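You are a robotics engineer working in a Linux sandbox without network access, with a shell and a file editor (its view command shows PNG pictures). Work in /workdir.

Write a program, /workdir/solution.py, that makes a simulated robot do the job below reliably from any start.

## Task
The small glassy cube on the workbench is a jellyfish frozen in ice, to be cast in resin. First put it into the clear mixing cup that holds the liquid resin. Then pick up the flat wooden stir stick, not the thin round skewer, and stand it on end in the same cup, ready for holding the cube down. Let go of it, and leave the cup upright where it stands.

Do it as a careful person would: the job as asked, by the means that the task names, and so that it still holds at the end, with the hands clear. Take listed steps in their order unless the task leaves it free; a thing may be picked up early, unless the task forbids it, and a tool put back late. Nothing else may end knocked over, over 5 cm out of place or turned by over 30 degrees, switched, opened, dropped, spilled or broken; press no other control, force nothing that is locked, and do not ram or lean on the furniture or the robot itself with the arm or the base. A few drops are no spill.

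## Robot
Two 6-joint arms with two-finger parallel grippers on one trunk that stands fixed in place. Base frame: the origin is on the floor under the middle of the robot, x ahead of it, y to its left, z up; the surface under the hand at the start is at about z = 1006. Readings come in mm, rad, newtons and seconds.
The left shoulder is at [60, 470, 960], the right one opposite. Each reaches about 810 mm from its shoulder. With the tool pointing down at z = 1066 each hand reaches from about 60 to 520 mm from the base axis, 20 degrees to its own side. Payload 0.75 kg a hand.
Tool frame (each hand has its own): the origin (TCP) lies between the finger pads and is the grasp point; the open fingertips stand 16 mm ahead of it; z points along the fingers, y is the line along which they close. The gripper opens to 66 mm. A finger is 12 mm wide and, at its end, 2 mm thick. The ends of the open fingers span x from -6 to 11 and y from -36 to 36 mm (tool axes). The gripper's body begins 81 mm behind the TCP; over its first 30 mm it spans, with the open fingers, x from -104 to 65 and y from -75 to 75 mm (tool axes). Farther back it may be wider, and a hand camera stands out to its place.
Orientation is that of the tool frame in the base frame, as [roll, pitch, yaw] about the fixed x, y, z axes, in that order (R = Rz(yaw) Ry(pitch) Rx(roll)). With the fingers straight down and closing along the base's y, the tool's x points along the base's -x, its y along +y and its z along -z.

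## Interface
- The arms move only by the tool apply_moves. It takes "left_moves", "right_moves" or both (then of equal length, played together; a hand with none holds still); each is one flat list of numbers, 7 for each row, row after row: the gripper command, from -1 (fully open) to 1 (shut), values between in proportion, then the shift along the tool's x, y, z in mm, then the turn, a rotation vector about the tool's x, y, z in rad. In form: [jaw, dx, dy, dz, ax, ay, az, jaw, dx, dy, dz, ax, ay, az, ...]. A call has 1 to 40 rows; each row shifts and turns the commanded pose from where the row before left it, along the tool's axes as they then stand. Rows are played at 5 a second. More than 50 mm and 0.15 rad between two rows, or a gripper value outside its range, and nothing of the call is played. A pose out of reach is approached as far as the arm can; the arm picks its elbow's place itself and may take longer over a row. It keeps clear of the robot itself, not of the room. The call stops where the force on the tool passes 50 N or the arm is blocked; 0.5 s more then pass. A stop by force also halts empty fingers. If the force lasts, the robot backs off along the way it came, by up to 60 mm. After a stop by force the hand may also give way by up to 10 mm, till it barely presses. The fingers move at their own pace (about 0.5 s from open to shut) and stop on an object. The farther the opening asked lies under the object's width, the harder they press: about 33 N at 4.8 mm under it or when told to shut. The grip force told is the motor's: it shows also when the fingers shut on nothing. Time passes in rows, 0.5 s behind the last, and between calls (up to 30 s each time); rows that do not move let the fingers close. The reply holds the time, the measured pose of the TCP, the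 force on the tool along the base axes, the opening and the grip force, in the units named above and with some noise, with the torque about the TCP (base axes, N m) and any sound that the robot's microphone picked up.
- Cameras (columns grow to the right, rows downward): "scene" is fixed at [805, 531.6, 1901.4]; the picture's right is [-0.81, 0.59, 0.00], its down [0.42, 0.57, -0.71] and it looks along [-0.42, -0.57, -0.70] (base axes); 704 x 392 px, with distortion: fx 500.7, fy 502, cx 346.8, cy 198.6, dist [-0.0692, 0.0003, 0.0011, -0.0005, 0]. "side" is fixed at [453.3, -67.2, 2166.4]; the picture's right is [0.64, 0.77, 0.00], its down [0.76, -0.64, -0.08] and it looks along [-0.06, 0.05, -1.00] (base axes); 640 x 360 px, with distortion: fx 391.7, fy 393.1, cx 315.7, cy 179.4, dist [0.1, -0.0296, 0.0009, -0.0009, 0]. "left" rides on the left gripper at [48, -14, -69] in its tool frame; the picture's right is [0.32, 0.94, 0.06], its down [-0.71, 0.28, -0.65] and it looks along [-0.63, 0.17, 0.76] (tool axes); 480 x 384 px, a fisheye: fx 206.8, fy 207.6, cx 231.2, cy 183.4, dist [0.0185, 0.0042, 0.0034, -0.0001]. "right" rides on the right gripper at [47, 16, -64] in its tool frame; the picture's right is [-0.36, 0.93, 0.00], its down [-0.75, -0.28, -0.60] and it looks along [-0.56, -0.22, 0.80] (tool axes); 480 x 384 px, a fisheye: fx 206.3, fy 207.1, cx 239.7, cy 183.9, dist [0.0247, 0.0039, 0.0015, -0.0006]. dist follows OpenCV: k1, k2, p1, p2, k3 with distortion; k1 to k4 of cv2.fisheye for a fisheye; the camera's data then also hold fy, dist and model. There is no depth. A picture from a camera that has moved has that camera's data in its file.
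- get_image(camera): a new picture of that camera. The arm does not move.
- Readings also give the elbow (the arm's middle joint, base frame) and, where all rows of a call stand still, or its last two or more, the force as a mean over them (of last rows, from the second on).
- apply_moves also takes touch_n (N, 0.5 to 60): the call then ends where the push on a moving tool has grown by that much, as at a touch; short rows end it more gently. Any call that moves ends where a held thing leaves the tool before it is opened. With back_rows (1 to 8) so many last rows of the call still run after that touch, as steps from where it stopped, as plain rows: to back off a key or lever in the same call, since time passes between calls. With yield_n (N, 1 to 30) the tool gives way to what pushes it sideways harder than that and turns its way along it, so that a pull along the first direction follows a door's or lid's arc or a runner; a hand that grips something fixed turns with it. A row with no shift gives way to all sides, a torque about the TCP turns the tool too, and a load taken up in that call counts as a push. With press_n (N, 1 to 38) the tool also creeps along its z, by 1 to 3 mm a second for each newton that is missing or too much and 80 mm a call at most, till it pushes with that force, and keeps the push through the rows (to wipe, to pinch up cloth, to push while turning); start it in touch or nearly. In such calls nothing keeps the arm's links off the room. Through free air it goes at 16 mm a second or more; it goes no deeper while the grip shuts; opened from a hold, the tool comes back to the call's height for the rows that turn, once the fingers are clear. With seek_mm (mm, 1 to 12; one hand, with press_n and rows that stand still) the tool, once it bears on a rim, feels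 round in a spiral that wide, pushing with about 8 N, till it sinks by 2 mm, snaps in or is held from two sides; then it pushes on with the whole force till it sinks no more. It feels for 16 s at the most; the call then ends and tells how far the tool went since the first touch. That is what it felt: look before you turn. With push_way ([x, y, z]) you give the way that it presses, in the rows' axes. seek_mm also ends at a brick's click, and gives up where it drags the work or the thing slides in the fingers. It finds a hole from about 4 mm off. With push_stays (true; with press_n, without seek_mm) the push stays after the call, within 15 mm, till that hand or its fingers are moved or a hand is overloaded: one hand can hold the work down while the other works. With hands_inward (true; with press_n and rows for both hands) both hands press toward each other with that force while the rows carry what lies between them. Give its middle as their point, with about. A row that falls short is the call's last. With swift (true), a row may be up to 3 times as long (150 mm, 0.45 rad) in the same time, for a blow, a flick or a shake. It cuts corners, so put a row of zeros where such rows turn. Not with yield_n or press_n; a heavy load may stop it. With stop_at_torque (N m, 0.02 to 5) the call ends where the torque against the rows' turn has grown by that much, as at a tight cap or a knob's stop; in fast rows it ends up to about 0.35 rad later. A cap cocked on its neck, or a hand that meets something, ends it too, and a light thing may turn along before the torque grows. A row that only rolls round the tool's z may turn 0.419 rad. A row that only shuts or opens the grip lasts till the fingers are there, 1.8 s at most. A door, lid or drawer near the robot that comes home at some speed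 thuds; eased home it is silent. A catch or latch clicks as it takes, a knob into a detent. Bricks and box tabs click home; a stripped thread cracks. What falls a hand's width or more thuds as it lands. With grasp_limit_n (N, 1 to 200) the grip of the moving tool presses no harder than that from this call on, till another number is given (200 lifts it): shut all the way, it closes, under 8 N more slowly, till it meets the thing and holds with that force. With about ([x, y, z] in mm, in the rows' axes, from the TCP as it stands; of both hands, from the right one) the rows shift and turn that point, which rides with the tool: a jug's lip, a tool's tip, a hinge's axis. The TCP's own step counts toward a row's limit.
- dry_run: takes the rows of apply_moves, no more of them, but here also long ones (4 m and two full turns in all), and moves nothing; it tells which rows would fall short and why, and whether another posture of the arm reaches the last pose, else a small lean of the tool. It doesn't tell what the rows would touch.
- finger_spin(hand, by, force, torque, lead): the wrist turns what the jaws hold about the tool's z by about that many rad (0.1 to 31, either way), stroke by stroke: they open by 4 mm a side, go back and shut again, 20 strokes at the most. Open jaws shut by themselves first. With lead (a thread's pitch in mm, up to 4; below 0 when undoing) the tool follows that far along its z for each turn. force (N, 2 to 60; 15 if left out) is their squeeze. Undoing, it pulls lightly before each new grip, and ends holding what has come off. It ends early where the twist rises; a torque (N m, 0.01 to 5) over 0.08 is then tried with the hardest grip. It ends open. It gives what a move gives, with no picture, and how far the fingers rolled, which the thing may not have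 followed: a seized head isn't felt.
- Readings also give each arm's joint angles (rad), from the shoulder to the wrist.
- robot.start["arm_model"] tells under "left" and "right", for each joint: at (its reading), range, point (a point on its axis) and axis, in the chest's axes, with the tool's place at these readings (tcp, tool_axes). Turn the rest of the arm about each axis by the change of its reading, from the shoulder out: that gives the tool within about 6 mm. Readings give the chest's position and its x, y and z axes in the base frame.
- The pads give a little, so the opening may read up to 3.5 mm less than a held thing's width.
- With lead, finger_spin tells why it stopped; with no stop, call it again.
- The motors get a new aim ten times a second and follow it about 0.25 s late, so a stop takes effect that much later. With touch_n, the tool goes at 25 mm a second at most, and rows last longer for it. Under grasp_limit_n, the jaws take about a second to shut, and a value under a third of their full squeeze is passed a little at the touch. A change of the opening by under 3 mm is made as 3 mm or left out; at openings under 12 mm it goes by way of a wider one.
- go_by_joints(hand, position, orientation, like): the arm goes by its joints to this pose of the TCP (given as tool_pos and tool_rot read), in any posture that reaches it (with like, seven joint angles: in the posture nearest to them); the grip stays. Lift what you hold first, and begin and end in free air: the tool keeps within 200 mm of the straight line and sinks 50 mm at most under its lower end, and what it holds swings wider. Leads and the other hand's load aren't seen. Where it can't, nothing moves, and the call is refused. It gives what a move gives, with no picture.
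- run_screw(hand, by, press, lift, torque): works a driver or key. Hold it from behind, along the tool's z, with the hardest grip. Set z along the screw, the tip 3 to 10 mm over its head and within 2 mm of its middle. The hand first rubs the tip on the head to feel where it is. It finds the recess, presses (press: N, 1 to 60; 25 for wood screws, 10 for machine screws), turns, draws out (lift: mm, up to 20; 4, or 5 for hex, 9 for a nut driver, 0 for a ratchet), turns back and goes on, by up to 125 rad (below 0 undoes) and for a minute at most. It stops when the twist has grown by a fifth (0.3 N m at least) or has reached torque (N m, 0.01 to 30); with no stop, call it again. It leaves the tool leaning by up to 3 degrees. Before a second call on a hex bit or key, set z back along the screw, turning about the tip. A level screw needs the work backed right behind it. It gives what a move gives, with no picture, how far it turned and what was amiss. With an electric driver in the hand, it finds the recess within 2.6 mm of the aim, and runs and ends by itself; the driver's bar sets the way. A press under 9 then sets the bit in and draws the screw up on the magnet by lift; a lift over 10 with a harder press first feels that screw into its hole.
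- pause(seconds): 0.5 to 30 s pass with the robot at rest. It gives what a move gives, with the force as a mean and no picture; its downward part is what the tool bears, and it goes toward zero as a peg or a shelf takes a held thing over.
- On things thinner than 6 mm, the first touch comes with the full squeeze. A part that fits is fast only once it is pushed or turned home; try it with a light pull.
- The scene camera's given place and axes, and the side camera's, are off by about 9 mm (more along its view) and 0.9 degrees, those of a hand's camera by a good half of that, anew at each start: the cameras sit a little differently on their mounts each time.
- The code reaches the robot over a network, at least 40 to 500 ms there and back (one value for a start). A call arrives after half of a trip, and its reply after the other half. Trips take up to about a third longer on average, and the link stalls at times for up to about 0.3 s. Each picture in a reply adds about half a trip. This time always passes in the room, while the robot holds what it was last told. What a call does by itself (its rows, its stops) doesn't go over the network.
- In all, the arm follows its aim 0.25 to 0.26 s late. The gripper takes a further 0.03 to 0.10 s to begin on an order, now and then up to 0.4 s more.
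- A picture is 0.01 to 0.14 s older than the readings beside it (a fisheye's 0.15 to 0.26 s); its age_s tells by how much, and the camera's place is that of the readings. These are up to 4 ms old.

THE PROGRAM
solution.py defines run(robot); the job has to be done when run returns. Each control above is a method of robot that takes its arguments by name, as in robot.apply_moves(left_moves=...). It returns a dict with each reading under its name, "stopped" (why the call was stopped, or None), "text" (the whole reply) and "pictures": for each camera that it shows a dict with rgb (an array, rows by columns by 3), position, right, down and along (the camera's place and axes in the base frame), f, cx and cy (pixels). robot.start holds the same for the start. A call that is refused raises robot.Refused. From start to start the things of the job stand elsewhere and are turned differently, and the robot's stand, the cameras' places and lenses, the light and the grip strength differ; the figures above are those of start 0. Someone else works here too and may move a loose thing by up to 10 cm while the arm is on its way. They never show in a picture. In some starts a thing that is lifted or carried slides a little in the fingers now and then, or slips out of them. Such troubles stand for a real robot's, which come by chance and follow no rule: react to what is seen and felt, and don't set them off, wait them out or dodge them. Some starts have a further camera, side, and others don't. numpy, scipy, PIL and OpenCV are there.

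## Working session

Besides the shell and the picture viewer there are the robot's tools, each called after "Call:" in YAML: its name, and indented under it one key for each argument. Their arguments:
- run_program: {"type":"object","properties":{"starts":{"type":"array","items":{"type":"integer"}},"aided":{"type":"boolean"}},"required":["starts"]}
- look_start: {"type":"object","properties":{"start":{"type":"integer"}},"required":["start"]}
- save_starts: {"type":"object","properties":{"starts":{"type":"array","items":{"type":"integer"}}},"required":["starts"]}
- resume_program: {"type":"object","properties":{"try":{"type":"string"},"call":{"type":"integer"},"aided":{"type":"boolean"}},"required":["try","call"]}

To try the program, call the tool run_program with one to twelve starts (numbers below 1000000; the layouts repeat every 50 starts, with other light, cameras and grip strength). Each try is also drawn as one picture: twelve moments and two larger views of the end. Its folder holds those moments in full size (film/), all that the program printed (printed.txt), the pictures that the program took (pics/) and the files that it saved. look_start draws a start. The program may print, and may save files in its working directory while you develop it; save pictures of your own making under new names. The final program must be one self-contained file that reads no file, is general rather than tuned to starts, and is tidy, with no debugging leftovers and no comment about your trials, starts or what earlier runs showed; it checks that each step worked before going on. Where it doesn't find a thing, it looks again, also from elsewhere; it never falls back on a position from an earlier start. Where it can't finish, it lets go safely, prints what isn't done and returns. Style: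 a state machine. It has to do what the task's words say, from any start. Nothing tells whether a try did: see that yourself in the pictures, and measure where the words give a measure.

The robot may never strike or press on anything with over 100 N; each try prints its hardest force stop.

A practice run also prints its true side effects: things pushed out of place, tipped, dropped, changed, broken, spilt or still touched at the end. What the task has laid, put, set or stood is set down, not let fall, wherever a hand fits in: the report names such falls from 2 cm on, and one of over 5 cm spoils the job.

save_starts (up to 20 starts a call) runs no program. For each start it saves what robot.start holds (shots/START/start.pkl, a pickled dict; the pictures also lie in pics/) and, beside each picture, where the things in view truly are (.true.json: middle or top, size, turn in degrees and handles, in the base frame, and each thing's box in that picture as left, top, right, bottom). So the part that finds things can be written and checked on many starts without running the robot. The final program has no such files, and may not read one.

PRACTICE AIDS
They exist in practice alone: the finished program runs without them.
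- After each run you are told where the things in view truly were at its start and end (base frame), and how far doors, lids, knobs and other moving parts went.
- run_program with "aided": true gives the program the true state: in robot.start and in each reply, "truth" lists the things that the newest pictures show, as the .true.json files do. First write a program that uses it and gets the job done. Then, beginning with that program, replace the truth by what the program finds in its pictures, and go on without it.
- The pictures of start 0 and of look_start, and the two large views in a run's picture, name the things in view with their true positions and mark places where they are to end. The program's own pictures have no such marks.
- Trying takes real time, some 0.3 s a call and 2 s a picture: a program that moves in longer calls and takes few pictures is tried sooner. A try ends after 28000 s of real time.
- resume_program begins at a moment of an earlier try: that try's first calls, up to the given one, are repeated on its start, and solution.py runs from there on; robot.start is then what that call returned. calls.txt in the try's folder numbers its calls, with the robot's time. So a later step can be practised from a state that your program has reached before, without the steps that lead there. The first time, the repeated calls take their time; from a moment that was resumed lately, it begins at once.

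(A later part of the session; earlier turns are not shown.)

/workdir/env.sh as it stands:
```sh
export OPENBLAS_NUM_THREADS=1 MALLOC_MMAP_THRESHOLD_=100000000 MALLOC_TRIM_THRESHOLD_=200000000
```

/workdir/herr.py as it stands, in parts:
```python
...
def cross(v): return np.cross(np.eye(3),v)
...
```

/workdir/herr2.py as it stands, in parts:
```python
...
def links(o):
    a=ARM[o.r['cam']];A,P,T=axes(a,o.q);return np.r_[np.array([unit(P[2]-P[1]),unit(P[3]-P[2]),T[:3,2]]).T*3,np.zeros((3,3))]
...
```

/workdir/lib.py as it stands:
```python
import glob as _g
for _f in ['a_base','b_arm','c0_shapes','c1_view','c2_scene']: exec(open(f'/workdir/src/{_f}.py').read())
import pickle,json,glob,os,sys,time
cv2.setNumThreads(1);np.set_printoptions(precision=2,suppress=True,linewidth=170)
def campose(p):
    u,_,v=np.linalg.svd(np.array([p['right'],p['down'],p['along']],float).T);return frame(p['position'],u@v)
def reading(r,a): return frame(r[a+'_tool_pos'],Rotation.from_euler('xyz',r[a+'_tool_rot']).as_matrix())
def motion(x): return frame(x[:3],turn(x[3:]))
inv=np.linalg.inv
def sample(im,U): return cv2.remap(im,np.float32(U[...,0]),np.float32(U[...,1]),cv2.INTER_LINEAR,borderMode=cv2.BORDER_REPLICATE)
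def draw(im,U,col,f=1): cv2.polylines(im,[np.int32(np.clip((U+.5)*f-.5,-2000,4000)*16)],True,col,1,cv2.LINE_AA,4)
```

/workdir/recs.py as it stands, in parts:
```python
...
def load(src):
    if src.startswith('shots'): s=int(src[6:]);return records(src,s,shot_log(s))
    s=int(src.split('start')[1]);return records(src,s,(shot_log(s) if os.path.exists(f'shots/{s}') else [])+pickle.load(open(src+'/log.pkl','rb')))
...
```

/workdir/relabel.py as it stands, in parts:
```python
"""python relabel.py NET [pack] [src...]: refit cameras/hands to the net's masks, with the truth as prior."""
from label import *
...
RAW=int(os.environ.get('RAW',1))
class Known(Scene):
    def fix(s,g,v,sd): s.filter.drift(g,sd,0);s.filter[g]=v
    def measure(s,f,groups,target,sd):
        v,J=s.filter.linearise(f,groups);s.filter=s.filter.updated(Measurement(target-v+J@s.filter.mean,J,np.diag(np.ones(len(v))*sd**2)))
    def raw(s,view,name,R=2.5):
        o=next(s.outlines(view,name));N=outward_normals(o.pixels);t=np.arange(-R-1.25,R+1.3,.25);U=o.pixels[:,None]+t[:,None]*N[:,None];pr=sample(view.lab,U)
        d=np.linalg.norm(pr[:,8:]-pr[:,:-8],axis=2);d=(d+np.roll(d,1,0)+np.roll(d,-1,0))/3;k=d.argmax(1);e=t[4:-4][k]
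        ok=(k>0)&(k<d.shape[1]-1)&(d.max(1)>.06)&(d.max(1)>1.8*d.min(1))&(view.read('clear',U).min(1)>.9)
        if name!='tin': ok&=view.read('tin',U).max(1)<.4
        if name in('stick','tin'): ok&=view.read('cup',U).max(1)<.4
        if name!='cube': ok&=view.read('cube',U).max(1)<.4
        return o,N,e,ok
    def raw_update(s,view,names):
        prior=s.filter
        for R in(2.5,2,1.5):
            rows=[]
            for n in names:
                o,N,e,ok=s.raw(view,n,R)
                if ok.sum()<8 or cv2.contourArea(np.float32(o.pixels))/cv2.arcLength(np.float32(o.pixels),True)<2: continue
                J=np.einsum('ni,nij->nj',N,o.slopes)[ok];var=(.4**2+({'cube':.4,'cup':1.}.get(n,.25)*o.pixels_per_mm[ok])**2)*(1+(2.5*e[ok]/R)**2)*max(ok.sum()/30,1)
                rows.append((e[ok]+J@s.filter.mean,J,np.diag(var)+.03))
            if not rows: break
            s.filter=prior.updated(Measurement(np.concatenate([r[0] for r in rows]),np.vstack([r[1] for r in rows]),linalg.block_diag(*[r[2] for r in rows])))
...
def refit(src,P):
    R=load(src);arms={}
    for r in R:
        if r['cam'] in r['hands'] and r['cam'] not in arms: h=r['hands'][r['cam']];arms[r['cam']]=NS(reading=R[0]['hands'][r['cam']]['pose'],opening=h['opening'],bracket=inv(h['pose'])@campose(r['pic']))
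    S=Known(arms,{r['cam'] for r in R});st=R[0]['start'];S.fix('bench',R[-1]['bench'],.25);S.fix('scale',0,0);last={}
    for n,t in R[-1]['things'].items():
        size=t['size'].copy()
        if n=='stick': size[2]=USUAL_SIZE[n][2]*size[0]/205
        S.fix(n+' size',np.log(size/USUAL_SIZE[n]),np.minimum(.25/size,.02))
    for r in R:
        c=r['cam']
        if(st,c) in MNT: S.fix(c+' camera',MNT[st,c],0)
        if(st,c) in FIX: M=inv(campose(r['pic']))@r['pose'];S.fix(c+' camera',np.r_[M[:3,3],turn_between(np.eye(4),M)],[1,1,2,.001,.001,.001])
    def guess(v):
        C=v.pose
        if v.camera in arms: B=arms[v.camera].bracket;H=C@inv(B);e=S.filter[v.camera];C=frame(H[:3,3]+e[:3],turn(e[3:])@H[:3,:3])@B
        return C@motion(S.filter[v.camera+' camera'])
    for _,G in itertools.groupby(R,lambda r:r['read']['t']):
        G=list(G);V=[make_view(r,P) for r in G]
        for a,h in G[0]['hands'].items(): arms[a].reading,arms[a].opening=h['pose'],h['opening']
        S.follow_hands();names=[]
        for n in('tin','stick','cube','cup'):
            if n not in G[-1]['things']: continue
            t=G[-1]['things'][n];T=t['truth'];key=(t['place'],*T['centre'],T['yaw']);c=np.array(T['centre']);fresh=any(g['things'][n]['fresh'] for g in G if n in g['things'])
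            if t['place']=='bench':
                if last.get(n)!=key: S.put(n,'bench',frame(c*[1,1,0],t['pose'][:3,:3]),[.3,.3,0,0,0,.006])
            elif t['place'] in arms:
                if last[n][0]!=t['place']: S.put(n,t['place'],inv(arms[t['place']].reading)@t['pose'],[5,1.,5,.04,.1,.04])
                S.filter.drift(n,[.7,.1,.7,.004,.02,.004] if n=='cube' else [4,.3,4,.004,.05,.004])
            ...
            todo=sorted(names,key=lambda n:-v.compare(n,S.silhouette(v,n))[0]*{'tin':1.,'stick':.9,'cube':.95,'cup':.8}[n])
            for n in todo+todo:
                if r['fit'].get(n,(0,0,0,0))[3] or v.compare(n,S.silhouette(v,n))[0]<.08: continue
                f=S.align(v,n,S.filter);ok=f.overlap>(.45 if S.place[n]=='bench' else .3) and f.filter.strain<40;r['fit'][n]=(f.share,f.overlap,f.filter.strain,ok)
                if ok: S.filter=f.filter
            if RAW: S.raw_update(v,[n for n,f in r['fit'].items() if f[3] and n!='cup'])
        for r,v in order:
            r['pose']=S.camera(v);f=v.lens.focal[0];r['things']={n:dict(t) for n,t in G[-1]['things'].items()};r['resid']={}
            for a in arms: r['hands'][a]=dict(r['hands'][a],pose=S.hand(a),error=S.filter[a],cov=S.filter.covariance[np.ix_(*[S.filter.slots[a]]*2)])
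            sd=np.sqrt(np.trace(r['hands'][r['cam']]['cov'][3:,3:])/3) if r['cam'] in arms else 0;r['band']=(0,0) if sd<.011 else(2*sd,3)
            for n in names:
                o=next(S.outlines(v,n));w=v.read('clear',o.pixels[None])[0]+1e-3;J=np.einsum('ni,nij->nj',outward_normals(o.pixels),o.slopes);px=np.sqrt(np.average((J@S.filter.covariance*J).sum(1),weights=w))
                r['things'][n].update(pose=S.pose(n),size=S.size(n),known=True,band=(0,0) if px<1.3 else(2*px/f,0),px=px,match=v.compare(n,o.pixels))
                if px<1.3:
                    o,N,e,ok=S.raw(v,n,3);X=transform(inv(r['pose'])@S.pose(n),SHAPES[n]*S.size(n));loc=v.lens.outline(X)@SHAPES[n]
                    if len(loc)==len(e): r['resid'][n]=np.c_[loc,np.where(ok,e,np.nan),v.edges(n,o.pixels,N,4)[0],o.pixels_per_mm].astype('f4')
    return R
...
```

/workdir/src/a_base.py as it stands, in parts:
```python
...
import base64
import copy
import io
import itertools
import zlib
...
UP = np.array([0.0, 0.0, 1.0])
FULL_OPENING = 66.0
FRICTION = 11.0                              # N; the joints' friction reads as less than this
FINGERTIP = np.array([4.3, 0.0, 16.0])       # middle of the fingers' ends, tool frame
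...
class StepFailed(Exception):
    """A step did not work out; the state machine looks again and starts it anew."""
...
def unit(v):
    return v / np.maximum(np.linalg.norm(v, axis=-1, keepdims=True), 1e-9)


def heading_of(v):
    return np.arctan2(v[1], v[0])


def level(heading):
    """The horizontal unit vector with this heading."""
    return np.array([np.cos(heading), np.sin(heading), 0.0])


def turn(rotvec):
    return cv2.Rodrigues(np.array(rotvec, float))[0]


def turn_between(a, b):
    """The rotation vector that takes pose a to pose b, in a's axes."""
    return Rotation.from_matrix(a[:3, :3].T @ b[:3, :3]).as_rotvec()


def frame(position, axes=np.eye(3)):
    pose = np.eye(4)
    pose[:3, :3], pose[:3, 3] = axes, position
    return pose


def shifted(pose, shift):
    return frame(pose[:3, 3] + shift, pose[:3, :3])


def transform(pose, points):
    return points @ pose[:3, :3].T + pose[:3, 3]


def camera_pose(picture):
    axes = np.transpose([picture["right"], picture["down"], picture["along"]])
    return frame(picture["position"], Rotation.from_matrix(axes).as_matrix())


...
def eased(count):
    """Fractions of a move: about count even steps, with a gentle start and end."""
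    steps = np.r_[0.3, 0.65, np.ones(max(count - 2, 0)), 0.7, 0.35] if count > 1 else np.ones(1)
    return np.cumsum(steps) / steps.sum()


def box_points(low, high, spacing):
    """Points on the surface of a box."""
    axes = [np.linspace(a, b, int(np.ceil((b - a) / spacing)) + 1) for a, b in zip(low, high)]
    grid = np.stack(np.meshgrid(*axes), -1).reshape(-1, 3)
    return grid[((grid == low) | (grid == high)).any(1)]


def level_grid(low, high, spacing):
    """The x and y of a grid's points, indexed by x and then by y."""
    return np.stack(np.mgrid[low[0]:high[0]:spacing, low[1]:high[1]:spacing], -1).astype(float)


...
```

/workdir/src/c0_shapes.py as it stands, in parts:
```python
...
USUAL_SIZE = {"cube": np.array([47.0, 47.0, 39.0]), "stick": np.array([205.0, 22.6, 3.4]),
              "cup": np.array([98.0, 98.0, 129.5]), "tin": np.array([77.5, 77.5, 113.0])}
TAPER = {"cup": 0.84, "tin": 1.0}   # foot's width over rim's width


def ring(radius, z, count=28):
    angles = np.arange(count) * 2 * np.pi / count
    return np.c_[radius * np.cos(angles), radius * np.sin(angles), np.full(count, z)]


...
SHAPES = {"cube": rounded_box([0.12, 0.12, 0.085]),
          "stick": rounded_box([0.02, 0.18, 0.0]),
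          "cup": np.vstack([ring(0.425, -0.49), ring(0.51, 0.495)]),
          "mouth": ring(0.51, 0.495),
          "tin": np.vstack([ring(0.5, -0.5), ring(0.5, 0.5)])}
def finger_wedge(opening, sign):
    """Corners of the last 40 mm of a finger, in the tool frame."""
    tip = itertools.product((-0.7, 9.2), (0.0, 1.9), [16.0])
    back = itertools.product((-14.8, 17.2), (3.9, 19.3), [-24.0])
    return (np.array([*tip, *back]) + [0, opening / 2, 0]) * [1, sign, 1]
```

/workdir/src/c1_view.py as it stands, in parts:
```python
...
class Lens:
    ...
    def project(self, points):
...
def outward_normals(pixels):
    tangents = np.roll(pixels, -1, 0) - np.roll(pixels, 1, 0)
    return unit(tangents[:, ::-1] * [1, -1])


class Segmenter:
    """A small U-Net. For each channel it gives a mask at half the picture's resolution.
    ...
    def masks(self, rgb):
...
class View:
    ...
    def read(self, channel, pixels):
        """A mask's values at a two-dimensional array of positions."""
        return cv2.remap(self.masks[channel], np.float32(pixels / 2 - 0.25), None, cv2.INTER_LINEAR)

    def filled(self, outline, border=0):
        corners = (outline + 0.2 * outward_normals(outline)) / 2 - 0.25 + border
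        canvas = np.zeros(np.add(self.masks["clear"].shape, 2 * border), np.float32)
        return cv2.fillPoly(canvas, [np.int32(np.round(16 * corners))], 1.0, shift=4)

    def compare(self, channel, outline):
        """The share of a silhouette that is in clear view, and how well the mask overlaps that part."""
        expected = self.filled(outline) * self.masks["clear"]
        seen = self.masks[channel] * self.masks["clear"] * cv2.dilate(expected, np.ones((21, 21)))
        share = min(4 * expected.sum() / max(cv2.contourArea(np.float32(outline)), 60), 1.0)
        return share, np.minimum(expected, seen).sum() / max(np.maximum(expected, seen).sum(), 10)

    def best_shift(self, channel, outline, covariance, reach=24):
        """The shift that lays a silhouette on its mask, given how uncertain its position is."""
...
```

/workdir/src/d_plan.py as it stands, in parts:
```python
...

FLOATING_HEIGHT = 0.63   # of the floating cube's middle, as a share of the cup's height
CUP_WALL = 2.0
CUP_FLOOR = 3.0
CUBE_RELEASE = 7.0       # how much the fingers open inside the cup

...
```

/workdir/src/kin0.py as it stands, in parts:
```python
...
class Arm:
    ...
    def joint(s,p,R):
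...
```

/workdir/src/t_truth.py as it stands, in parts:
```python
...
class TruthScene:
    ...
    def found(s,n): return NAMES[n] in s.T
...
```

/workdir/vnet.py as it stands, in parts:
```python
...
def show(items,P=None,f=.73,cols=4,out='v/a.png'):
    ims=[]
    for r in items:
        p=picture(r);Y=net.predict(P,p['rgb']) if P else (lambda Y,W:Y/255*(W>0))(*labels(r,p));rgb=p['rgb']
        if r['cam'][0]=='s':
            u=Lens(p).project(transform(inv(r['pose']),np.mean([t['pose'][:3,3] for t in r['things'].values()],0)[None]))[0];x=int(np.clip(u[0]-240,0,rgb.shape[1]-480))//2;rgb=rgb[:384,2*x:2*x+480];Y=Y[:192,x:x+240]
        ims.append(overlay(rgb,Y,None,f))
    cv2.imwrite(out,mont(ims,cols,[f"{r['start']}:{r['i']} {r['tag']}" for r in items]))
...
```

```bash
cd /workdir && cp -r src src_bak1 && . ./env.sh && python - <<'E'
import re
p='src/a_base.py';s=open(p).read()
s=s.replace('''def transform(pose, points):''','''def displaced(pose, motion):
    """The pose after a shift and a turn about its own origin, both given in base axes."""
    return frame(pose[:3, 3] + motion[:3], turn(motion[3:]) @ pose[:3, :3])


def transform(pose, points):''')
s=s.replace("import copy\n","import copy\nimport enum\n")
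open(p,'w').write(s)
E
cat > src/b_arm.py <<'E'
# ---------------------------------------------------------------- arms

class Arm:
    """One arm: its kinematics, its shape and its moves.

    Poses given to it are true poses. They differ from what the motors read by the
    `offsets` of the joints and by a remaining `error`, a shift and a rotation vector.
    """

    HOUSING = np.vstack([box_points((-27, -75, -103), (30, 75, -75), 20),
                         box_points((-104, -21, -140), (-55, 21, -97), 22),
                         box_points((-35, -35, -230), (35, 35, -125), 35)])

    def __init__(self, robot, name):
        self.robot, self.name = robot, name
        start = robot.start
        model = start["arm_model"][name]
        shoulder, elbow, wrist = (np.array(model["point"][i]) for i in (1, 3, 5))
        upper = elbow - shoulder
        self.shoulder = shoulder + start["chest position"]
        self.side = np.sign(self.shoulder[1])
        self.links = np.linalg.norm([upper, wrist - elbow, model["tcp"] - wrist], axis=1)
        outward = np.cross(model["axis"][1], UP)
        self.crank = np.arctan2(upper @ outward, upper[2]) - model["at"][1]
        self.low, self.high = np.array(model["range"])[[0, 1, 3, 4, 5, 6]].T
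        self.low[4] = 0.1   # the wrist stays bent one way, clear of its singularity
        self.offsets, self.error = np.zeros(6), np.zeros(6)
        self.jaw = -1.0
        self.take(start)
        self.aim = self.reading
        self.bracket = np.linalg.solve(self.reading, camera_pose(start["pictures"][name]))

    def take(self, reply):
        """Note the arm's readings."""
        position, angles, self.opening, force, moment = (
            reply[f"{self.name}_{key}"]
            for key in ("tool_pos", "tool_rot", "gripper_width", "wrist_force", "moment"))
        self.reading = frame(position, Rotation.from_euler("xyz", angles).as_matrix())
        self.joints, _ = self.inverse(self.reading)
        self.jacobian = self.slopes(self.joints)
        # The upward push on the hand that would account for the torque at the shoulder.
        torque = np.r_[force, 1e3 * np.array(moment)] @ self.jacobian[:, 1]
        self.support = torque / min(self.jacobian[2, 1], -100.0)

    # ---- kinematics

    def elbow(self, joints):
        pitch = joints[1] + self.crank
        return self.shoulder + self.links[0] * (np.sin(pitch) * level(joints[0]) + np.cos(pitch) * UP)

    def forward(self, joints):
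        forearm = turn(joints[0] * UP) @ turn([0, joints[1] + joints[2], 0])
        axes = forearm @ turn(joints[3] * UP) @ turn([0, joints[4], 0]) @ turn(joints[5] * UP)
        return frame(self.elbow(joints) + self.links[1] * forearm[:, 2] + self.links[2] * axes[:, 2], axes)

    def inverse(self, pose):
        """The joints that give this pose, and how much reach is left there."""
        upper, fore, hand = self.links
        wrist = pose[:3, 3] - hand * pose[:3, 2] - self.shoulder
        spare = upper + fore - np.linalg.norm(wrist)
        span = upper + fore - min(max(spare, 2.0), 500.0)
        pitch = np.arctan2(np.hypot(*wrist[:2]), wrist[2])
        first = pitch - np.arccos((upper ** 2 + span ** 2 - fore ** 2) / (2 * upper * span))
        second = pitch + np.arccos((fore ** 2 + span ** 2 - upper ** 2) / (2 * fore * span))
        rest = (turn(heading_of(wrist) * UP) @ turn([0, second, 0])).T @ pose[:3, :3]
        return np.array([heading_of(wrist), first - self.crank, second - first + self.crank,
                         heading_of(rest[:, 2]), np.arctan2(np.hypot(*rest[:2, 2]), rest[2, 2]),
                         np.arctan2(rest[2, 1], -rest[2, 0])]), spare

    def slopes(self, joints):
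        """How the hand shifts and turns with each joint."""
        pose, elbow = self.forward(joints), self.elbow(joints)
        wrist = pose[:3, 3] - self.links[2] * pose[:3, 2]
        hinge = np.cross(UP, level(joints[0]))
        bend = pose[:3, :3] @ level(np.pi / 2 - joints[5])
        axes = np.array([UP, hinge, hinge, unit(wrist - elbow), bend, pose[:3, 2]])
        levers = pose[:3, 3] - [self.shoulder, self.shoulder, elbow, wrist, wrist, wrist]
        return np.c_[np.cross(axes, levers), axes].T

    def calibrate(self, offsets, pose):
        """Take over the joints' offsets and the true pose that goes with the present reading."""
        modelled = self.forward(self.joints + offsets)
        self.offsets = offsets
        self.error = np.r_[(pose - modelled)[:3, 3], modelled[:3, :3] @ turn_between(modelled, pose)]

    def pose_at(self, joints):
        return displaced(self.forward(joints + self.offsets), self.error)

    @property
    def pose(self):
        return self.pose_at(self.joints)

    def joints_for(self, pose, margin=1.0):
        """The joints' readings at a true pose, or None if it is too near the end of the arm's range."""
        joints, spare = self.inverse(displaced(pose, -self.error))
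        joints -= self.offsets
        room = np.minimum(joints - self.low, self.high - joints).min()
        return joints if spare > 3 + 9 * margin and room > 0.02 + 0.07 * margin else None

    def as_read(self, pose):
        return self.forward(self.joints_for(pose, margin=-np.inf))

    def hand_points(self, opening=FULL_OPENING):
        """Points on the hand's surface in the tool frame."""
        back = np.r_[0:65:8, 73, 91]
        edges = np.interp(back, [0, 73], [-0.7, -26.5]), np.interp(back, [0, 73], [9.2, 24.5])
        outside = opening / 2 + np.interp(back, [0, 64, 75], [2, 30, 26.5])
        fingers = [np.c_[x, sign * outside, FINGERTIP[2] - back]
                   for x in (*edges, np.mean(edges, 0)) for sign in (-1, 1)]
        camera = self.bracket[:3, 3] + 12 * unit(box_points(-np.ones(3), np.ones(3), 1))
        return np.vstack([*fingers, self.HOUSING, camera])

    # ---- moves

    def play(self, aims, **options):
        """Send the commanded pose through these poses, a row for each."""
        for first in range(0, len(aims), 40):
            rows, last = [], self.aim
            for aim in aims[first:first + 40]:
                rows += [self.jaw, *last[:3, :3].T @ (aim - last)[:3, 3], *turn_between(last, aim)]
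                last = aim
            reply = self.robot.apply_moves(**{self.name + "_moves": [float(v) for v in rows]}, **options)
            self.take(reply)
            self.aim = self.reading if reply["stopped"] else last
            if reply["stopped"]:
                raise StepFailed(reply["stopped"])

    def straight(self, goal, step):
        """Move the commanded pose to goal along a line, as far as the joints allow."""
        shift, rotvec = (goal - self.aim)[:3, 3], turn_between(self.aim, goal)
        count = int(max(np.linalg.norm(shift) / step, np.linalg.norm(rotvec) / min(step / 120, 0.08))) + 1
        motion = np.r_[shift, self.aim[:3, :3] @ rotvec]
        path = [self.inverse(displaced(self.aim, part * motion))[0] for part in eased(count)]
        self.play([self.forward(np.clip(joints, self.low + 0.01, self.high - 0.01)) for joints in path])

    def line(self, pose, step=25.0):
        self.straight(self.as_read(pose), step)

    def nudge(self, shift, step=8.0):
        self.straight(shifted(self.aim, shift), step)

    def close_in(self, pose, step=10.0):
        """Move by what still separates the hand from pose, whatever the joints' lag."""
        goal = self.as_read(pose)
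        lag = (self.aim - self.reading)[:3, 3]
        lag *= min(1.0, 35.0 / max(np.linalg.norm(lag), 1.0))
        twist = np.clip(turn_between(self.reading, self.aim), -0.05, 0.05)
        self.straight(frame(goal[:3, 3] + lag, goal[:3, :3] @ turn(twist)), step)

    def settle(self, pose, across, height):
        """Correct the hand's place until it is this near to pose."""
        for _ in range(5):
            miss = (pose - self.pose)[:3, 3]
            askew = np.linalg.norm(turn_between(self.pose, pose))
            if np.hypot(*miss[:2]) < across and abs(miss[2]) < height and askew < across / 60:
                break
            self.close_in(pose)

    def touch_down(self, pose):
        """Lower the hand toward pose in small steps until the bench pushes back, then ease the push."""
        for _ in range(20):
            miss = (pose - self.pose)[:3, 3]
            held_up = (self.reading - self.aim)[2, 3] > 22
            if held_up or self.support > FRICTION * (1.0 if miss[2] > -4 else 1.3):
                break
            self.nudge(np.r_[0.6 * miss[:2] * (miss[2] < -5), min(miss[2] + 10, -3)])
        if abs(self.pose[2, 3] - pose[2, 3]) > 12:
            raise StepFailed(f"the {self.name} hand does not feel the bench where it should be")
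        for _ in range(5):
            if self.support > 0.65 * FRICTION:
                self.nudge(2 * UP)

    def open_to(self, opening):
        self.jaw = float(np.clip(1 - 2 * opening / FULL_OPENING, -1, 1))
        self.play([self.aim])

    def shut(self):
        """Close with a rising force, so that nothing is flicked away."""
        self.jaw = 1.0
        for force in (4, 7.5, 10, 14, 200):
            self.play([self.aim], grasp_limit_n=force)


E
python - <<'E'
import json,glob,pickle,numpy as np
np.set_printoptions(precision=3,suppress=True,linewidth=170)
A=[];B=[]
for d in glob.glob('shots/*'):
    T={t['name']:t for t in json.load(open(d+'/pics/000_scene.true.json'))['things']};st=pickle.load(open(d+'/start.pkl','rb'))
    if all(k in T for k in('jellyfish ice cube','mixing cup','stir stick','stick tin')):
        A.append([*T['jellyfish ice cube']['size'],*T['mixing cup']['size'],*T['stir stick']['size'][:2],*T['stick tin']['size']])
        b=T['mixing cup']['foot_top_z'][0]
        B.append([*st['chest position'],st['left_tool_pos'][2]-b,b-st['chest position'][2],*st['left_tool_pos'],T['jellyfish ice cube']['tilt'],'side' in st['pictures'],*T['mixing cup']['centre'][:2],*T['jellyfish ice cube']['centre'][:2],*T['stir stick']['centre'][:2]])
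A=np.log(A);A-=A.mean(0);print(len(A),(A-A.mean(1,keepdims=True)).std(0),A.mean(1).std());B=np.array(B,float);print(B.min(0),B.mean(0),B.max(0),sep='\n')
E
```

```text
84 [0.004 0.004 0.007 0.004 0.002 0.003 0.002 0.01  0.004 0.004 0.002] 0.048922985130939615
[  -0.2   -0.2  959.8  135.3 -166.   257.8   44.5 1098.6    0.     1.   338.  -385.   299.  -275.   325.  -589. ]
[  -0.007   -0.015  960.004  257.302  -63.218  293.677  352.823 1154.088    0.       1.     553.536  -36.131  423.881  106.905  499.274 -245.476]
[   0.3    0.2  960.2  328.4   62.1  396.5  470.6 1196.8    0.     1.   716.   107.   558.   271.   629.   -87. ]
```

```bash
cd /workdir && cat > src/c2_scene.py <<'E'
# ---------------------------------------------------------------- estimation

Measurement = namedtuple("Measurement", "values slopes noise")   # values = slopes @ unknowns + noise
Outline = namedtuple("Outline", "channel pixels slopes usable pixels_per_mm")
Fit = namedtuple("Fit", "filter measurement share overlap")
Blob = namedtuple("Blob", "votes middle heading")


class Filter:
    """A Kalman filter over named groups of unknowns."""

    def __init__(self, spreads):
        ends = np.cumsum([len(spread) for spread in spreads.values()])
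        self.slots = dict(zip(spreads, np.split(np.arange(ends[-1]), ends)))
        self.mean = np.zeros(ends[-1])
        self.covariance = np.diag(np.concatenate(list(spreads.values())) ** 2.0)
        self.strain = 0.0     # how far the last update moved the mean, in squared deviations
        self.surprise = 0.0   # -2 log of the last measurement's likelihood

    def __getitem__(self, group):
        return self.mean[self.slots[group]]

    def __setitem__(self, group, values):
        self.mean[self.slots[group]] = values

    def copy(self):
        twin = copy.copy(self)
        twin.mean, twin.covariance = self.mean.copy(), self.covariance.copy()
        return twin

    def drift(self, group, spread, keep=1.0):
        """Keep this share of a group's values, and let them change by about spread."""
        slot = self.slots[group]
        self.mean[slot] *= keep
        self.covariance[slot] *= keep
        self.covariance[:, slot] *= keep
        self.covariance[slot, slot] += np.square(spread)

    def linearise(self, function, groups):
        """The value of a function of the mean, and its slopes with respect to these groups."""
        value = function()
        slopes = np.zeros((*value.shape, len(self.mean)))
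        for i in np.concatenate([self.slots[group] for group in groups]):
            if self.covariance[i, i] > 0:
                self.mean[i] += 1e-4
                slopes[..., i] = (function() - value) / 1e-4
                self.mean[i] -= 1e-4
        return value, slopes

    def updated(self, measurement):
        values, slopes, noise = measurement
        cross = slopes @ self.covariance
        root = np.linalg.cholesky(cross @ slopes.T + noise)
        white = linalg.solve_triangular(root, np.c_[values - slopes @ self.mean, cross], lower=True)
        miss, gain = white[:, 0], white[:, 1:]
        result = self.copy()
        result.mean += miss @ gain
        result.covariance -= gain.T @ gain
        result.strain = linalg.solve_triangular(root.T, miss) @ slopes @ (miss @ gain)
        result.surprise = miss @ miss + 2 * np.log(root.diagonal()).sum()
        return result


class Clutter:
    """A map of the other things on the bench. Near, steep and recent views count most."""

    CELL = 4.0
    KINDS = {"low": (33.0, 0.0), "tall": (141.0, 7.0)}   # height, and margin round the footprint

    def __init__(self, low, high):
        self.grid = level_grid(low, high, self.CELL)
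        self.weight = np.zeros(self.grid.shape[:2])
        self.votes = dict.fromkeys(self.KINDS, 0.0)
        self.room = dict.fromkeys(self.KINDS, self.weight + 200)   # signed distance to the footprints

    def add(self, view, pixels, eye):
        """Take in a view, given the cells' pixels in it and the camera's x, y and height over them."""
        weight = view.read("clear", pixels) * (1 - view.read("tin", pixels)) * (1 - view.read("cube", pixels))
        weight *= (400 * eye[2] / (((self.grid - eye[:2]) ** 2).sum(2) + eye[2] ** 2)) ** 2
        keep = 1 - np.minimum(weight, 0.4)
        self.weight = keep * self.weight + weight
        for kind in self.KINDS:
            self.votes[kind] = keep * self.votes[kind] + weight * view.read(kind, pixels)
            taken = np.uint8(self.votes[kind] > 0.45 * self.weight + 0.02)
            outside, inside = (cv2.distanceTransform(cells, cv2.DIST_L2, 5) for cells in (1 - taken, taken))
            self.room[kind] = self.CELL * np.minimum(outside - inside + taken - 0.5, 50)

    def distance(self, points, bench):
        """How far each point is from the nearest of these things; below zero inside one."""
        cells = (points[:, :2] - self.grid[0, 0]).T / self.CELL
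        gaps = []
        for kind, (height, margin) in self.KINDS.items():
            aside = ndimage.map_coordinates(self.room[kind], cells, order=1, cval=200) - margin
            gaps.append(np.maximum(aside, points[:, 2] - bench - height))
        return np.min(gaps, axis=0)


class Scene:
    """What is known about the bench, the things, the cameras and the hands.

    A thing's place is "bench", "cup", the name of the hand that holds it, or None while it
    is not found. Its unknowns, like those of a camera or a hand, are a shift and a rotation
    vector; the spreads below are given in that order.
    """

    CAMERA_ERROR = np.array([5.0, 5.0, 9.5, 0.009, 0.009, 0.009])
    JOINT_OFFSETS = np.array([0.014, 0.008, 0.008, 0.045, 0.022, 0.03])
    HAND_ERROR = np.array([3.2, 3.2, 3.2, 0.014, 0.014, 0.014])   # beyond what the offsets explain
    CREPT = np.array([0.8, 0.8, 0, 0, 0, 0.01])                   # on the bench, from look to look
    PUSHED = np.array([40.0, 40.0, 0, 0, 0, 0.4])                 # on the bench, all at once
    SLID = np.array([7.0, 0.5, 7.0, 0.02, 0.25, 0.03])            # between the fingers, all at once
    MOST_STRAIN = 40.0

    def __init__(self, arms, cameras):
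        self.arms = arms
        spreads = {"bench": [40.0], "scale": [0.05]}
        for name in USUAL_SIZE:
            spreads.update({name: np.zeros(6), name + " size": [0.012, 0.012, 0.015]})
        for name in cameras:
            spreads[name + " camera"] = (0.65 if name in arms else 1.0) * self.CAMERA_ERROR
        for name in arms:
            spreads.update({name: self.HAND_ERROR, name + " joints": self.JOINT_OFFSETS})
        self.filter = Filter(spreads)
        self.filter["bench"] = min(arm.reading[2, 3] for arm in arms.values()) - 150
        self.last_joints = {name: arm.joints for name, arm in arms.items()}
        # The joints' offsets turn a hand in any posture, but shift it only as it leaves the first one.
        self.zeroed = {name: np.r_[arm.jacobian[:3], np.zeros((3, 6))] for name, arm in arms.items()}
        shoulders = np.array([arm.shoulder[:2] for arm in arms.values()])
        self.clutter = Clutter(shoulders.min(0) + [60, -400], shoulders.max(0) + [850, 400])
        self.place, self.axes = dict.fromkeys(USUAL_SIZE), {}
        self.spots = []   # where things have been seen to lie, so the bench is known to be

    # ---- the estimate

    @property
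    def bench(self):
        return self.filter["bench"][0]

    def size(self, name):
        size = USUAL_SIZE[name] * np.exp(self.filter["scale"] + self.filter[name + " size"])
        return size[[0, 0, 2]] if name in TAPER else size

    def hand(self, name):
        arm = self.arms[name]
        motion = (arm.jacobian - self.zeroed[name]) @ self.filter[name + " joints"]
        return displaced(arm.reading, motion + self.filter[name])

    def camera(self, view):
        arm = self.arms.get(view.camera)
        given = self.hand(arm.name) @ arm.bracket if arm else view.pose
        return given @ displaced(np.eye(4), self.filter[view.camera + " camera"])

    def held(self, name):
        """A thing's pose against its place, such as the hand that holds it."""
        unknowns = self.filter[name]
        return frame(unknowns[:3], np.eye(3) if name in TAPER else turn(unknowns[3:]) @ self.axes[name])

    def pose(self, name):
        if self.place[name] in self.arms:
            return self.hand(self.place[name]) @ self.held(name)
        return shifted(self.held(name), (self.bench + self.size(name)[2] / 2) * UP)

    def on_bench(self, points):
        """Whether the bench is known to be under all these points."""
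        hull = cv2.convexHull(np.float32(self.spots))
        return all(cv2.pointPolygonTest(hull, (x, y), True) > -25 for x, y, _ in points)

    # ---- what happens between looks

    def put(self, name, place, pose, spread):
        """Start anew with a thing's pose, given against its place."""
        self.place[name], self.axes[name] = place, pose[:3, :3]
        self.filter.drift(name, spread, keep=0)
        self.filter[name] = np.r_[pose[:3, 3], 0, 0, 0]

    def grip(self, name, arm):
        """The fingers have shut on a thing, and so squared and centred it."""
        held = np.linalg.solve(self.hand(arm.name), self.pose(name))
        side = held[:3, np.abs(held[1, :3]).argmax()]
        axes = turn(np.cross(side, [0, np.sign(side[1]), 0])) @ held[:3, :3]
        self.put(name, arm.name, frame(held[:3, 3] * [1, 0, 1], axes), [2.5, 0.8, 2.5, 0.04, 0.1, 0.04])

    def lose(self, name):
        """A thing has left the fingers by itself; the cube may now lie on another face."""
        self.place[name] = None
        if name == "cube":
            self.filter.drift("cube size", 0.1)

    def let_time_pass(self):
        for name, arm in self.arms.items():
            change = min(0.14 + 0.35 * np.linalg.norm(arm.joints - self.last_joints[name]), 0.8)
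            self.filter.drift(name, change * self.HAND_ERROR, keep=np.sqrt(1 - change ** 2))
            self.last_joints[name] = arm.joints
        self.filter.drift("bench", 0.3)
        for name, place in self.place.items():
            self.filter.drift(name, 0.15 * self.SLID if place in self.arms else self.CREPT)
            self.filter.drift(name + " size", 0.002)

    # ---- fitting shapes to masks

    def pixels(self, view, points):
        local = transform(np.linalg.inv(self.camera(view)), points.reshape(-1, 3))
        return view.lens.project(local).reshape(*points.shape[:-1], 2)

    def silhouette(self, view, name):
        corners = SHAPES[name] * self.size(name)
        local = transform(np.linalg.solve(self.camera(view), self.pose(name)), corners)
        return view.lens.project(view.lens.outline(local) @ local)

    def outlines(self, view, name):
        """Where a thing, or the view's own "fingers", should show, and how that depends on the unknowns."""
        groups, lens = {view.camera + " camera"}, view.lens
        if name == "fingers":
            bodies = [("hidden", finger_wedge(self.arms[view.camera].opening, sign)) for sign in (-1, 1)]
        else:
            bodies = [(part, SHAPES[part]) for part in (("cup", "mouth") if name == "cup" else (name,))]
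            groups |= {"bench", "scale", name, name + " size"}
            groups |= {hand + part for hand in self.arms for part in ("", " joints")
                       if hand in (view.camera, self.place[name])}

        def to_camera():
            body = self.hand(view.camera) if name == "fingers" else self.pose(name) * [*self.size(name), 1]
            return np.linalg.solve(self.camera(view), body)

        matrix, slopes = self.filter.linearise(to_camera, groups)
        for channel, corners in bodies:
            local = lens.outline(transform(matrix, corners)) @ corners
            points = transform(matrix, local)
            pixels = lens.project(points)
            per_mm = 100 * np.stack([lens.project(points + step) - pixels for step in np.eye(3) / 100], -1)
            usable = local[:, 2] > (-10 if name == "fingers" else -np.inf)
            yield Outline(channel, pixels, per_mm @ (local @ slopes[:3, :3] + slopes[:3, 3:]).swapaxes(0, 1),
                          usable, lens.focal[0] / np.linalg.norm(points, axis=1))

    def rough_measurement(self, view, name):
        """The shift of a thing's whole silhouette onto its mask."""
        outline = next(self.outlines(view, name))
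        slopes = np.average(outline.slopes, axis=0, weights=view.read("clear", outline.pixels[None])[0] + 1e-3)
        shift = view.best_shift(name, outline.pixels, slopes @ self.filter.covariance @ slopes.T)
        return Measurement(shift + slopes @ self.filter.mean, slopes, np.eye(2))

    def edge_measurement(self, view, name, reach):
        """The distances from a thing's outlines to the edges of its masks, up to reach pixels."""
        parts = []
        for outline in self.outlines(view, name):
            normals = outward_normals(outline.pixels)
            offsets, steepness = view.edges(outline.channel, outline.pixels, normals, reach)
            errors = np.hypot(0.13 / steepness, 0.3 * outline.pixels_per_mm) * np.hypot(1, 3 * offsets / reach)
            rows = np.c_[offsets, errors, normals, np.einsum("ni,nij->nj", normals, outline.slopes)]
            parts.append(rows[np.isfinite(offsets) & outline.usable])
        offsets, errors, normals, slopes = np.split(np.vstack(parts), [1, 2, 4], axis=1)
        if len(offsets) < 6:
            return None
        # Neighbouring points err alike, and a whole mask may be a little shifted, swollen or shrunk.
        noise = np.diag(errors[:, 0] ** 2) * max(len(offsets) / 16, 1) + 0.1 * (normals @ normals.T + 1)
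        return Measurement(offsets[:, 0] + slopes @ self.filter.mean, slopes, noise)

    def align(self, view, name, prior):
        """Fit a thing to one view, starting from prior; the estimate itself stays as it is."""
        estimate, self.filter = self.filter, prior
        if name != "fingers":
            self.filter = prior.updated(self.rough_measurement(view, name))
        share = overlap = 0.0
        for reach in (20, 12, 7, 4, 4):
            measurement = self.edge_measurement(view, name, reach)
            self.filter = prior.updated(measurement) if measurement else prior
        if measurement and name != "fingers":
            share, overlap = view.compare(name, self.silhouette(view, name))
        fit, self.filter = Fit(self.filter, measurement, share, overlap), estimate
        return fit

    # ---- finding and following things

    def blob(self, views, name, grid):
        """The strongest sign of a thing on a grid over the bench; each view has one vote."""
        _, width, height = self.size(name)
        points = grid + (self.bench + height / 2) * UP
        votes = sum(view.shows(name, self.pixels(view, points)) for view in views)
        votes = cv2.GaussianBlur(votes, (0, 0), 0.2 * width / np.linalg.norm(grid[1, 0] - grid[0, 0]))
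        labels, _ = ndimage.label(votes >= 0.6 * votes.max(), np.ones((3, 3)))
        cells = grid[labels == labels.flat[votes.argmax()]]
        spread = cells - cells.mean(0)
        return Blob(votes.max(), cells.mean(0), heading_of(np.linalg.eigh(spread.T @ spread)[1][:, 2]))

    def guess_bench(self, views):
        """Take the height at which the views agree best on where the things are."""
        heights = min(arm.reading[2, 3] for arm in self.arms.values()) - np.arange(150, 650, 12.0)
        votes = []
        for height in heights:
            self.filter["bench"] = height
            votes.append(sum(self.blob(views, name, self.clutter.grid[::3, ::3]).votes for name in USUAL_SIZE))
        self.filter["bench"] = heights[np.argmax(ndimage.gaussian_filter1d(votes, 1.5))]

    def votes_in_cup(self, views, name):
        """How many views show the cube afloat in the cup, or the stick rising steeply out of it."""
        width, _, height = self.size("cup")
        if name == "cube":
            probes = (ring(1, 0, 8) * np.c_[[0, 10, 20]][:, None]).reshape(-1, 1, 3) + ring(5, 0, 4)
            probes = np.vstack([probes + (FLOATING_HEIGHT + rise) * height * UP for rise in (-0.15, -0.05, 0.05)])
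        else:
            feet = np.vstack([ring(share * width, 0, 8) for share in (0.1, 0.35)])
            ways = unit(ring(0.47 * width, height, 48)[:, None] - feet)
            lengths = np.linspace(0.7, 0.95, 6) * self.size("stick")[0]
            probes = (feet[:, None] + lengths[:, None] * ways[:, :, None]).reshape(-1, len(lengths), 3)
        probes = probes + self.pose("cup")[:3, 3] - height / 2 * UP
        return sum(view.shows(name, self.pixels(view, probes)).mean(1) for view in views).max()

    def discover(self, views, name):
        """Look for a thing all over the bench and in the cup."""
        blob = self.blob(views, name, self.clutter.grid)
        if name not in TAPER and self.place["cup"] and self.votes_in_cup(views, name) > max(blob.votes - 0.3, 0.6):
            self.place[name] = "cup"
        elif blob.votes > 0.6:
            self.put(name, "bench", frame(blob.middle, turn(blob.heading * UP)), self.PUSHED)

    def jolts(self, view, name):
        """Guesses at how a thing has moved, if it has."""
        if self.place[name] in self.arms:
            return [np.array([0, 0, 0, 0, pitch, 0]) for pitch in (0, -0.3, 0.3)]
        spot = self.held(name)[:3, 3]
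        blob = self.blob([view], name, spot + level_grid((-200, -200), (200, 200), 5))
        askew = (blob.heading - heading_of(self.held(name)[:, 0]) + np.pi / 2) % np.pi - np.pi / 2
        angles = {"cube": (-0.5, 0.5), "stick": (askew,)}.get(name, (0,))
        return [np.r_[blob.middle - spot, angle * UP] for angle in angles if blob.votes > 0.4]

    def track(self, view, name):
        """Update the estimate by one thing in one view. Tells "seen", "moved", "missing" or "unclear"."""
        steady = self.filter
        exposed = view.compare(name, self.silhouette(view, name))[0] > 0.7
        if (view.masks[name] * view.masks["clear"]).max() < 0.5:
            return "missing" if exposed else "unclear"
        stay, moves = self.align(view, name, steady), []
        for jolt in self.jolts(view, name):
            loose = steady.copy()
            loose.drift(name, self.SLID if self.place[name] in self.arms else self.PUSHED)
            loose[name] += jolt
            moves.append(self.align(view, name, loose))
        move = max(moves, key=lambda fit: fit.overlap, default=None)
        if (move and move.share > 0.35 and move.overlap > max(0.62, stay.overlap - 0.01)
                and np.linalg.norm(move.filter[name] - steady[name]) < 125
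                and steady.updated(move.measurement).surprise > move.filter.surprise + 12):
            self.filter = move.filter
            return "moved"
        if stay.overlap > 0.45 and stay.filter.strain < self.MOST_STRAIN:
            self.filter = stay.filter
            return "seen"
        return "missing" if exposed and stay.overlap < 0.1 else "unclear"

    def follow(self, views, name):
        """Update a thing by these views, and look for it anew if it is gone. Tells whether it shows."""
        if self.place[name] == "cup":
            return False
        if self.place[name]:
            verdicts = {self.track(view, name) for view in views}
            if verdicts & {"seen", "moved"}:
                return True
            if "missing" not in verdicts or self.place[name] in self.arms:
                return False
        self.place[name] = None
        self.discover(views, name)
        if self.place[name] == "bench" and not {self.track(view, name) for view in views} & {"seen", "moved"}:
            self.place[name] = None
        return bool(self.place[name])

    def observe(self, views):
        """Update everything by pictures of one moment, and tell which things they show."""
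        self.let_time_pass()
        for view in views:
            if view.camera in self.arms and view.camera not in self.place.values():
                fit = self.align(view, "fingers", self.filter)
                if fit.filter.strain < self.MOST_STRAIN:
                    self.filter = fit.filter
        if not self.spots:
            self.guess_bench(views)
        shown = [name for name in ("tin", "cup", "cube", "stick") if self.follow(views, name)]
        self.spots += [self.pose(name)[:2, 3] for name in shown if self.place[name] == "bench"]
        plane = (self.bench + Segmenter.FOOTPRINT_HEIGHT) * UP
        for view in views:
            self.clutter.add(view, self.pixels(view, self.clutter.grid + plane), self.camera(view)[:3, 3] - plane)
        for name, arm in self.arms.items():
            arm.calibrate(self.filter[name + " joints"], self.hand(name))
        return shown


E
. ./env.sh; python - <<'E'
p='src/a_base.py';s=open(p).read()
s=s.replace('''    """The x and y of a grid's points, indexed by x and then by y."""
    return np.stack(np.mgrid[low[0]:high[0]:spacing, low[1]:high[1]:spacing], -1).astype(float)''','''    """The points of a grid at z = 0, indexed by x and then by y."""
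    x, y = np.mgrid[low[0]:high[0]:spacing, low[1]:high[1]:spacing]
    return np.dstack([x, y, np.zeros(x.shape)])''')
open(p,'w').write(s)
p='src/c2_scene.py';s=open(p).read()
s=s.replace("(400 * eye[2] / (((self.grid - eye[:2]) ** 2).sum(2) + eye[2] ** 2)) ** 2","(400 * eye[2] / ((self.grid - eye) ** 2).sum(2)) ** 2")
s=s.replace("cells = (points[:, :2] - self.grid[0, 0]).T / self.CELL","cells = (points - self.grid[0, 0]).T[:2] / self.CELL")
open(p,'w').write(s)
p='src/c1_view.py';s=open(p).read()
s=s.replace('''    def filled(self''','''    def shows(self, channel, pixels):
        return self.read(channel, pixels) * self.read("clear", pixels)

    def filled(self''')
open(p,'w').write(s)
p='src/c0_shapes.py';s=open(p).read()
s=s.replace('''# foot's width over rim's width
''','''# foot's width over rim's width
FLOATING_HEIGHT = 0.63              # of the floating cube's middle, as a share of the cup's height
CUP_WALL = 2.0
CUP_FLOOR = 3.0
''')
open(p,'w').write(s)
p='src/d_plan.py';s=open(p).read()
s=s.replace('''FLOATING_HEIGHT = 0.63   # of the floating cube's middle, as a share of the cup's height
CUP_WALL = 2.0
CUP_FLOOR = 3.0
CUBE_RELEASE = 7.0       #''','CUBE_RELEASE = 7.0   #')
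open(p,'w').write(s)
p='relabel.py';s=open(p).read()
s=s.replace('''        if r['cam'] in r['hands'] and r['cam'] not in arms: h=r['hands'][r['cam']];arms[r['cam']]=NS(reading=R[0]['hands'][r['cam']]['pose'],opening=h['opening'],bracket=inv(h['pose'])@campose(r['pic']))
''','''        if r['cam'] in r['hands'] and r['cam'] not in arms: a=arms[r['cam']]=Arm(NS(start=dict(r['read'],arm_model=MODEL,pictures={r['cam']:r['pic']})),r['cam']);a.take(R[0]['read'])
''')
s=s.replace("class Known(Scene)","MODEL=pickle.load(open('shots/0/start.pkl','rb'))['arm_model']\nclass Known(Scene)")
s=s.replace('''B=arms[v.camera].bracket;H=C@inv(B);e=S.filter[v.camera];C=''','''a=arms[v.camera];B=a.bracket;H=C@inv(B);e=(a.slopes(a.inverse(H)[0])-S.zeroed[a.name])@S.filter[a.name+' joints'];C=''')
s=s.replace('''        for a,h in G[0]['hands'].items(): arms[a].reading,arms[a].opening=h['pose'],h['opening']
        S.follow_hands();names=[]''','''        for a,arm in arms.items():
            q=arm.joints;arm.take(G[0]['read']);ch=min(.14+.35*np.linalg.norm(arm.joints-q),.8);S.filter.drift(a,ch*S.HAND_ERROR,np.sqrt(1-ch*ch))
        names=[]''')
s=s.replace('''            for a in arms: r['hands'][a]=dict(r['hands'][a],pose=S.hand(a),error=S.filter[a],cov=S.filter.covariance[np.ix_(*[S.filter.slots[a]]*2)])''','''            for a in arms:
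                J=np.c_[np.eye(6),arms[a].jacobian-S.zeroed[a]];sl=np.r_[S.filter.slots[a],S.filter.slots[a+' joints']]
                r['hands'][a]=dict(r['hands'][a],pose=S.hand(a),error=J@S.filter.mean[sl],cov=J@S.filter.covariance[np.ix_(sl,sl)]@J.T)''')
open(p,'w').write(s)
E
python - <<'E'
from lib import *
from types import SimpleNamespace as NS
st=pickle.load(open('shots/0/start.pkl','rb'));a=Arm(NS(start=st),'right');q=np.array([.5,.3,1.,.7,.9,-1.1]);J=a.slopes(q);T=a.forward(q)
print(abs(np.array([np.r_[(a.forward(q+e)-T)[:3,3],T[:3,:3]@turn_between(T,a.forward(q+e))]/1e-6 for e in np.eye(6)*1e-6]).T-J).max())
a.calibrate(q*.03,displaced(a.reading,np.r_[1,2,3,.01,.02,.03]));print(abs(a.as_read(a.pose)-a.reading).max(),a.support)
E
tail -2 train2.log
```

```text
0.00025736973421430775
2.220446049250313e-16 -0.431616056450807
5400 620 IoU [70.8 67.8 69.1 63.6 69.3 69.7 61.8 28.4] sq [26.7 25.7 87.8 60.7 29.7 91.3 41.8 36.6]
6000 695 IoU [70.5 68.7 73.3 68.6 68.3 69.4 62.6 29.1] sq [27.1 20.7 89.8 56.8 32.2 99.8 43.8 40. ]
```

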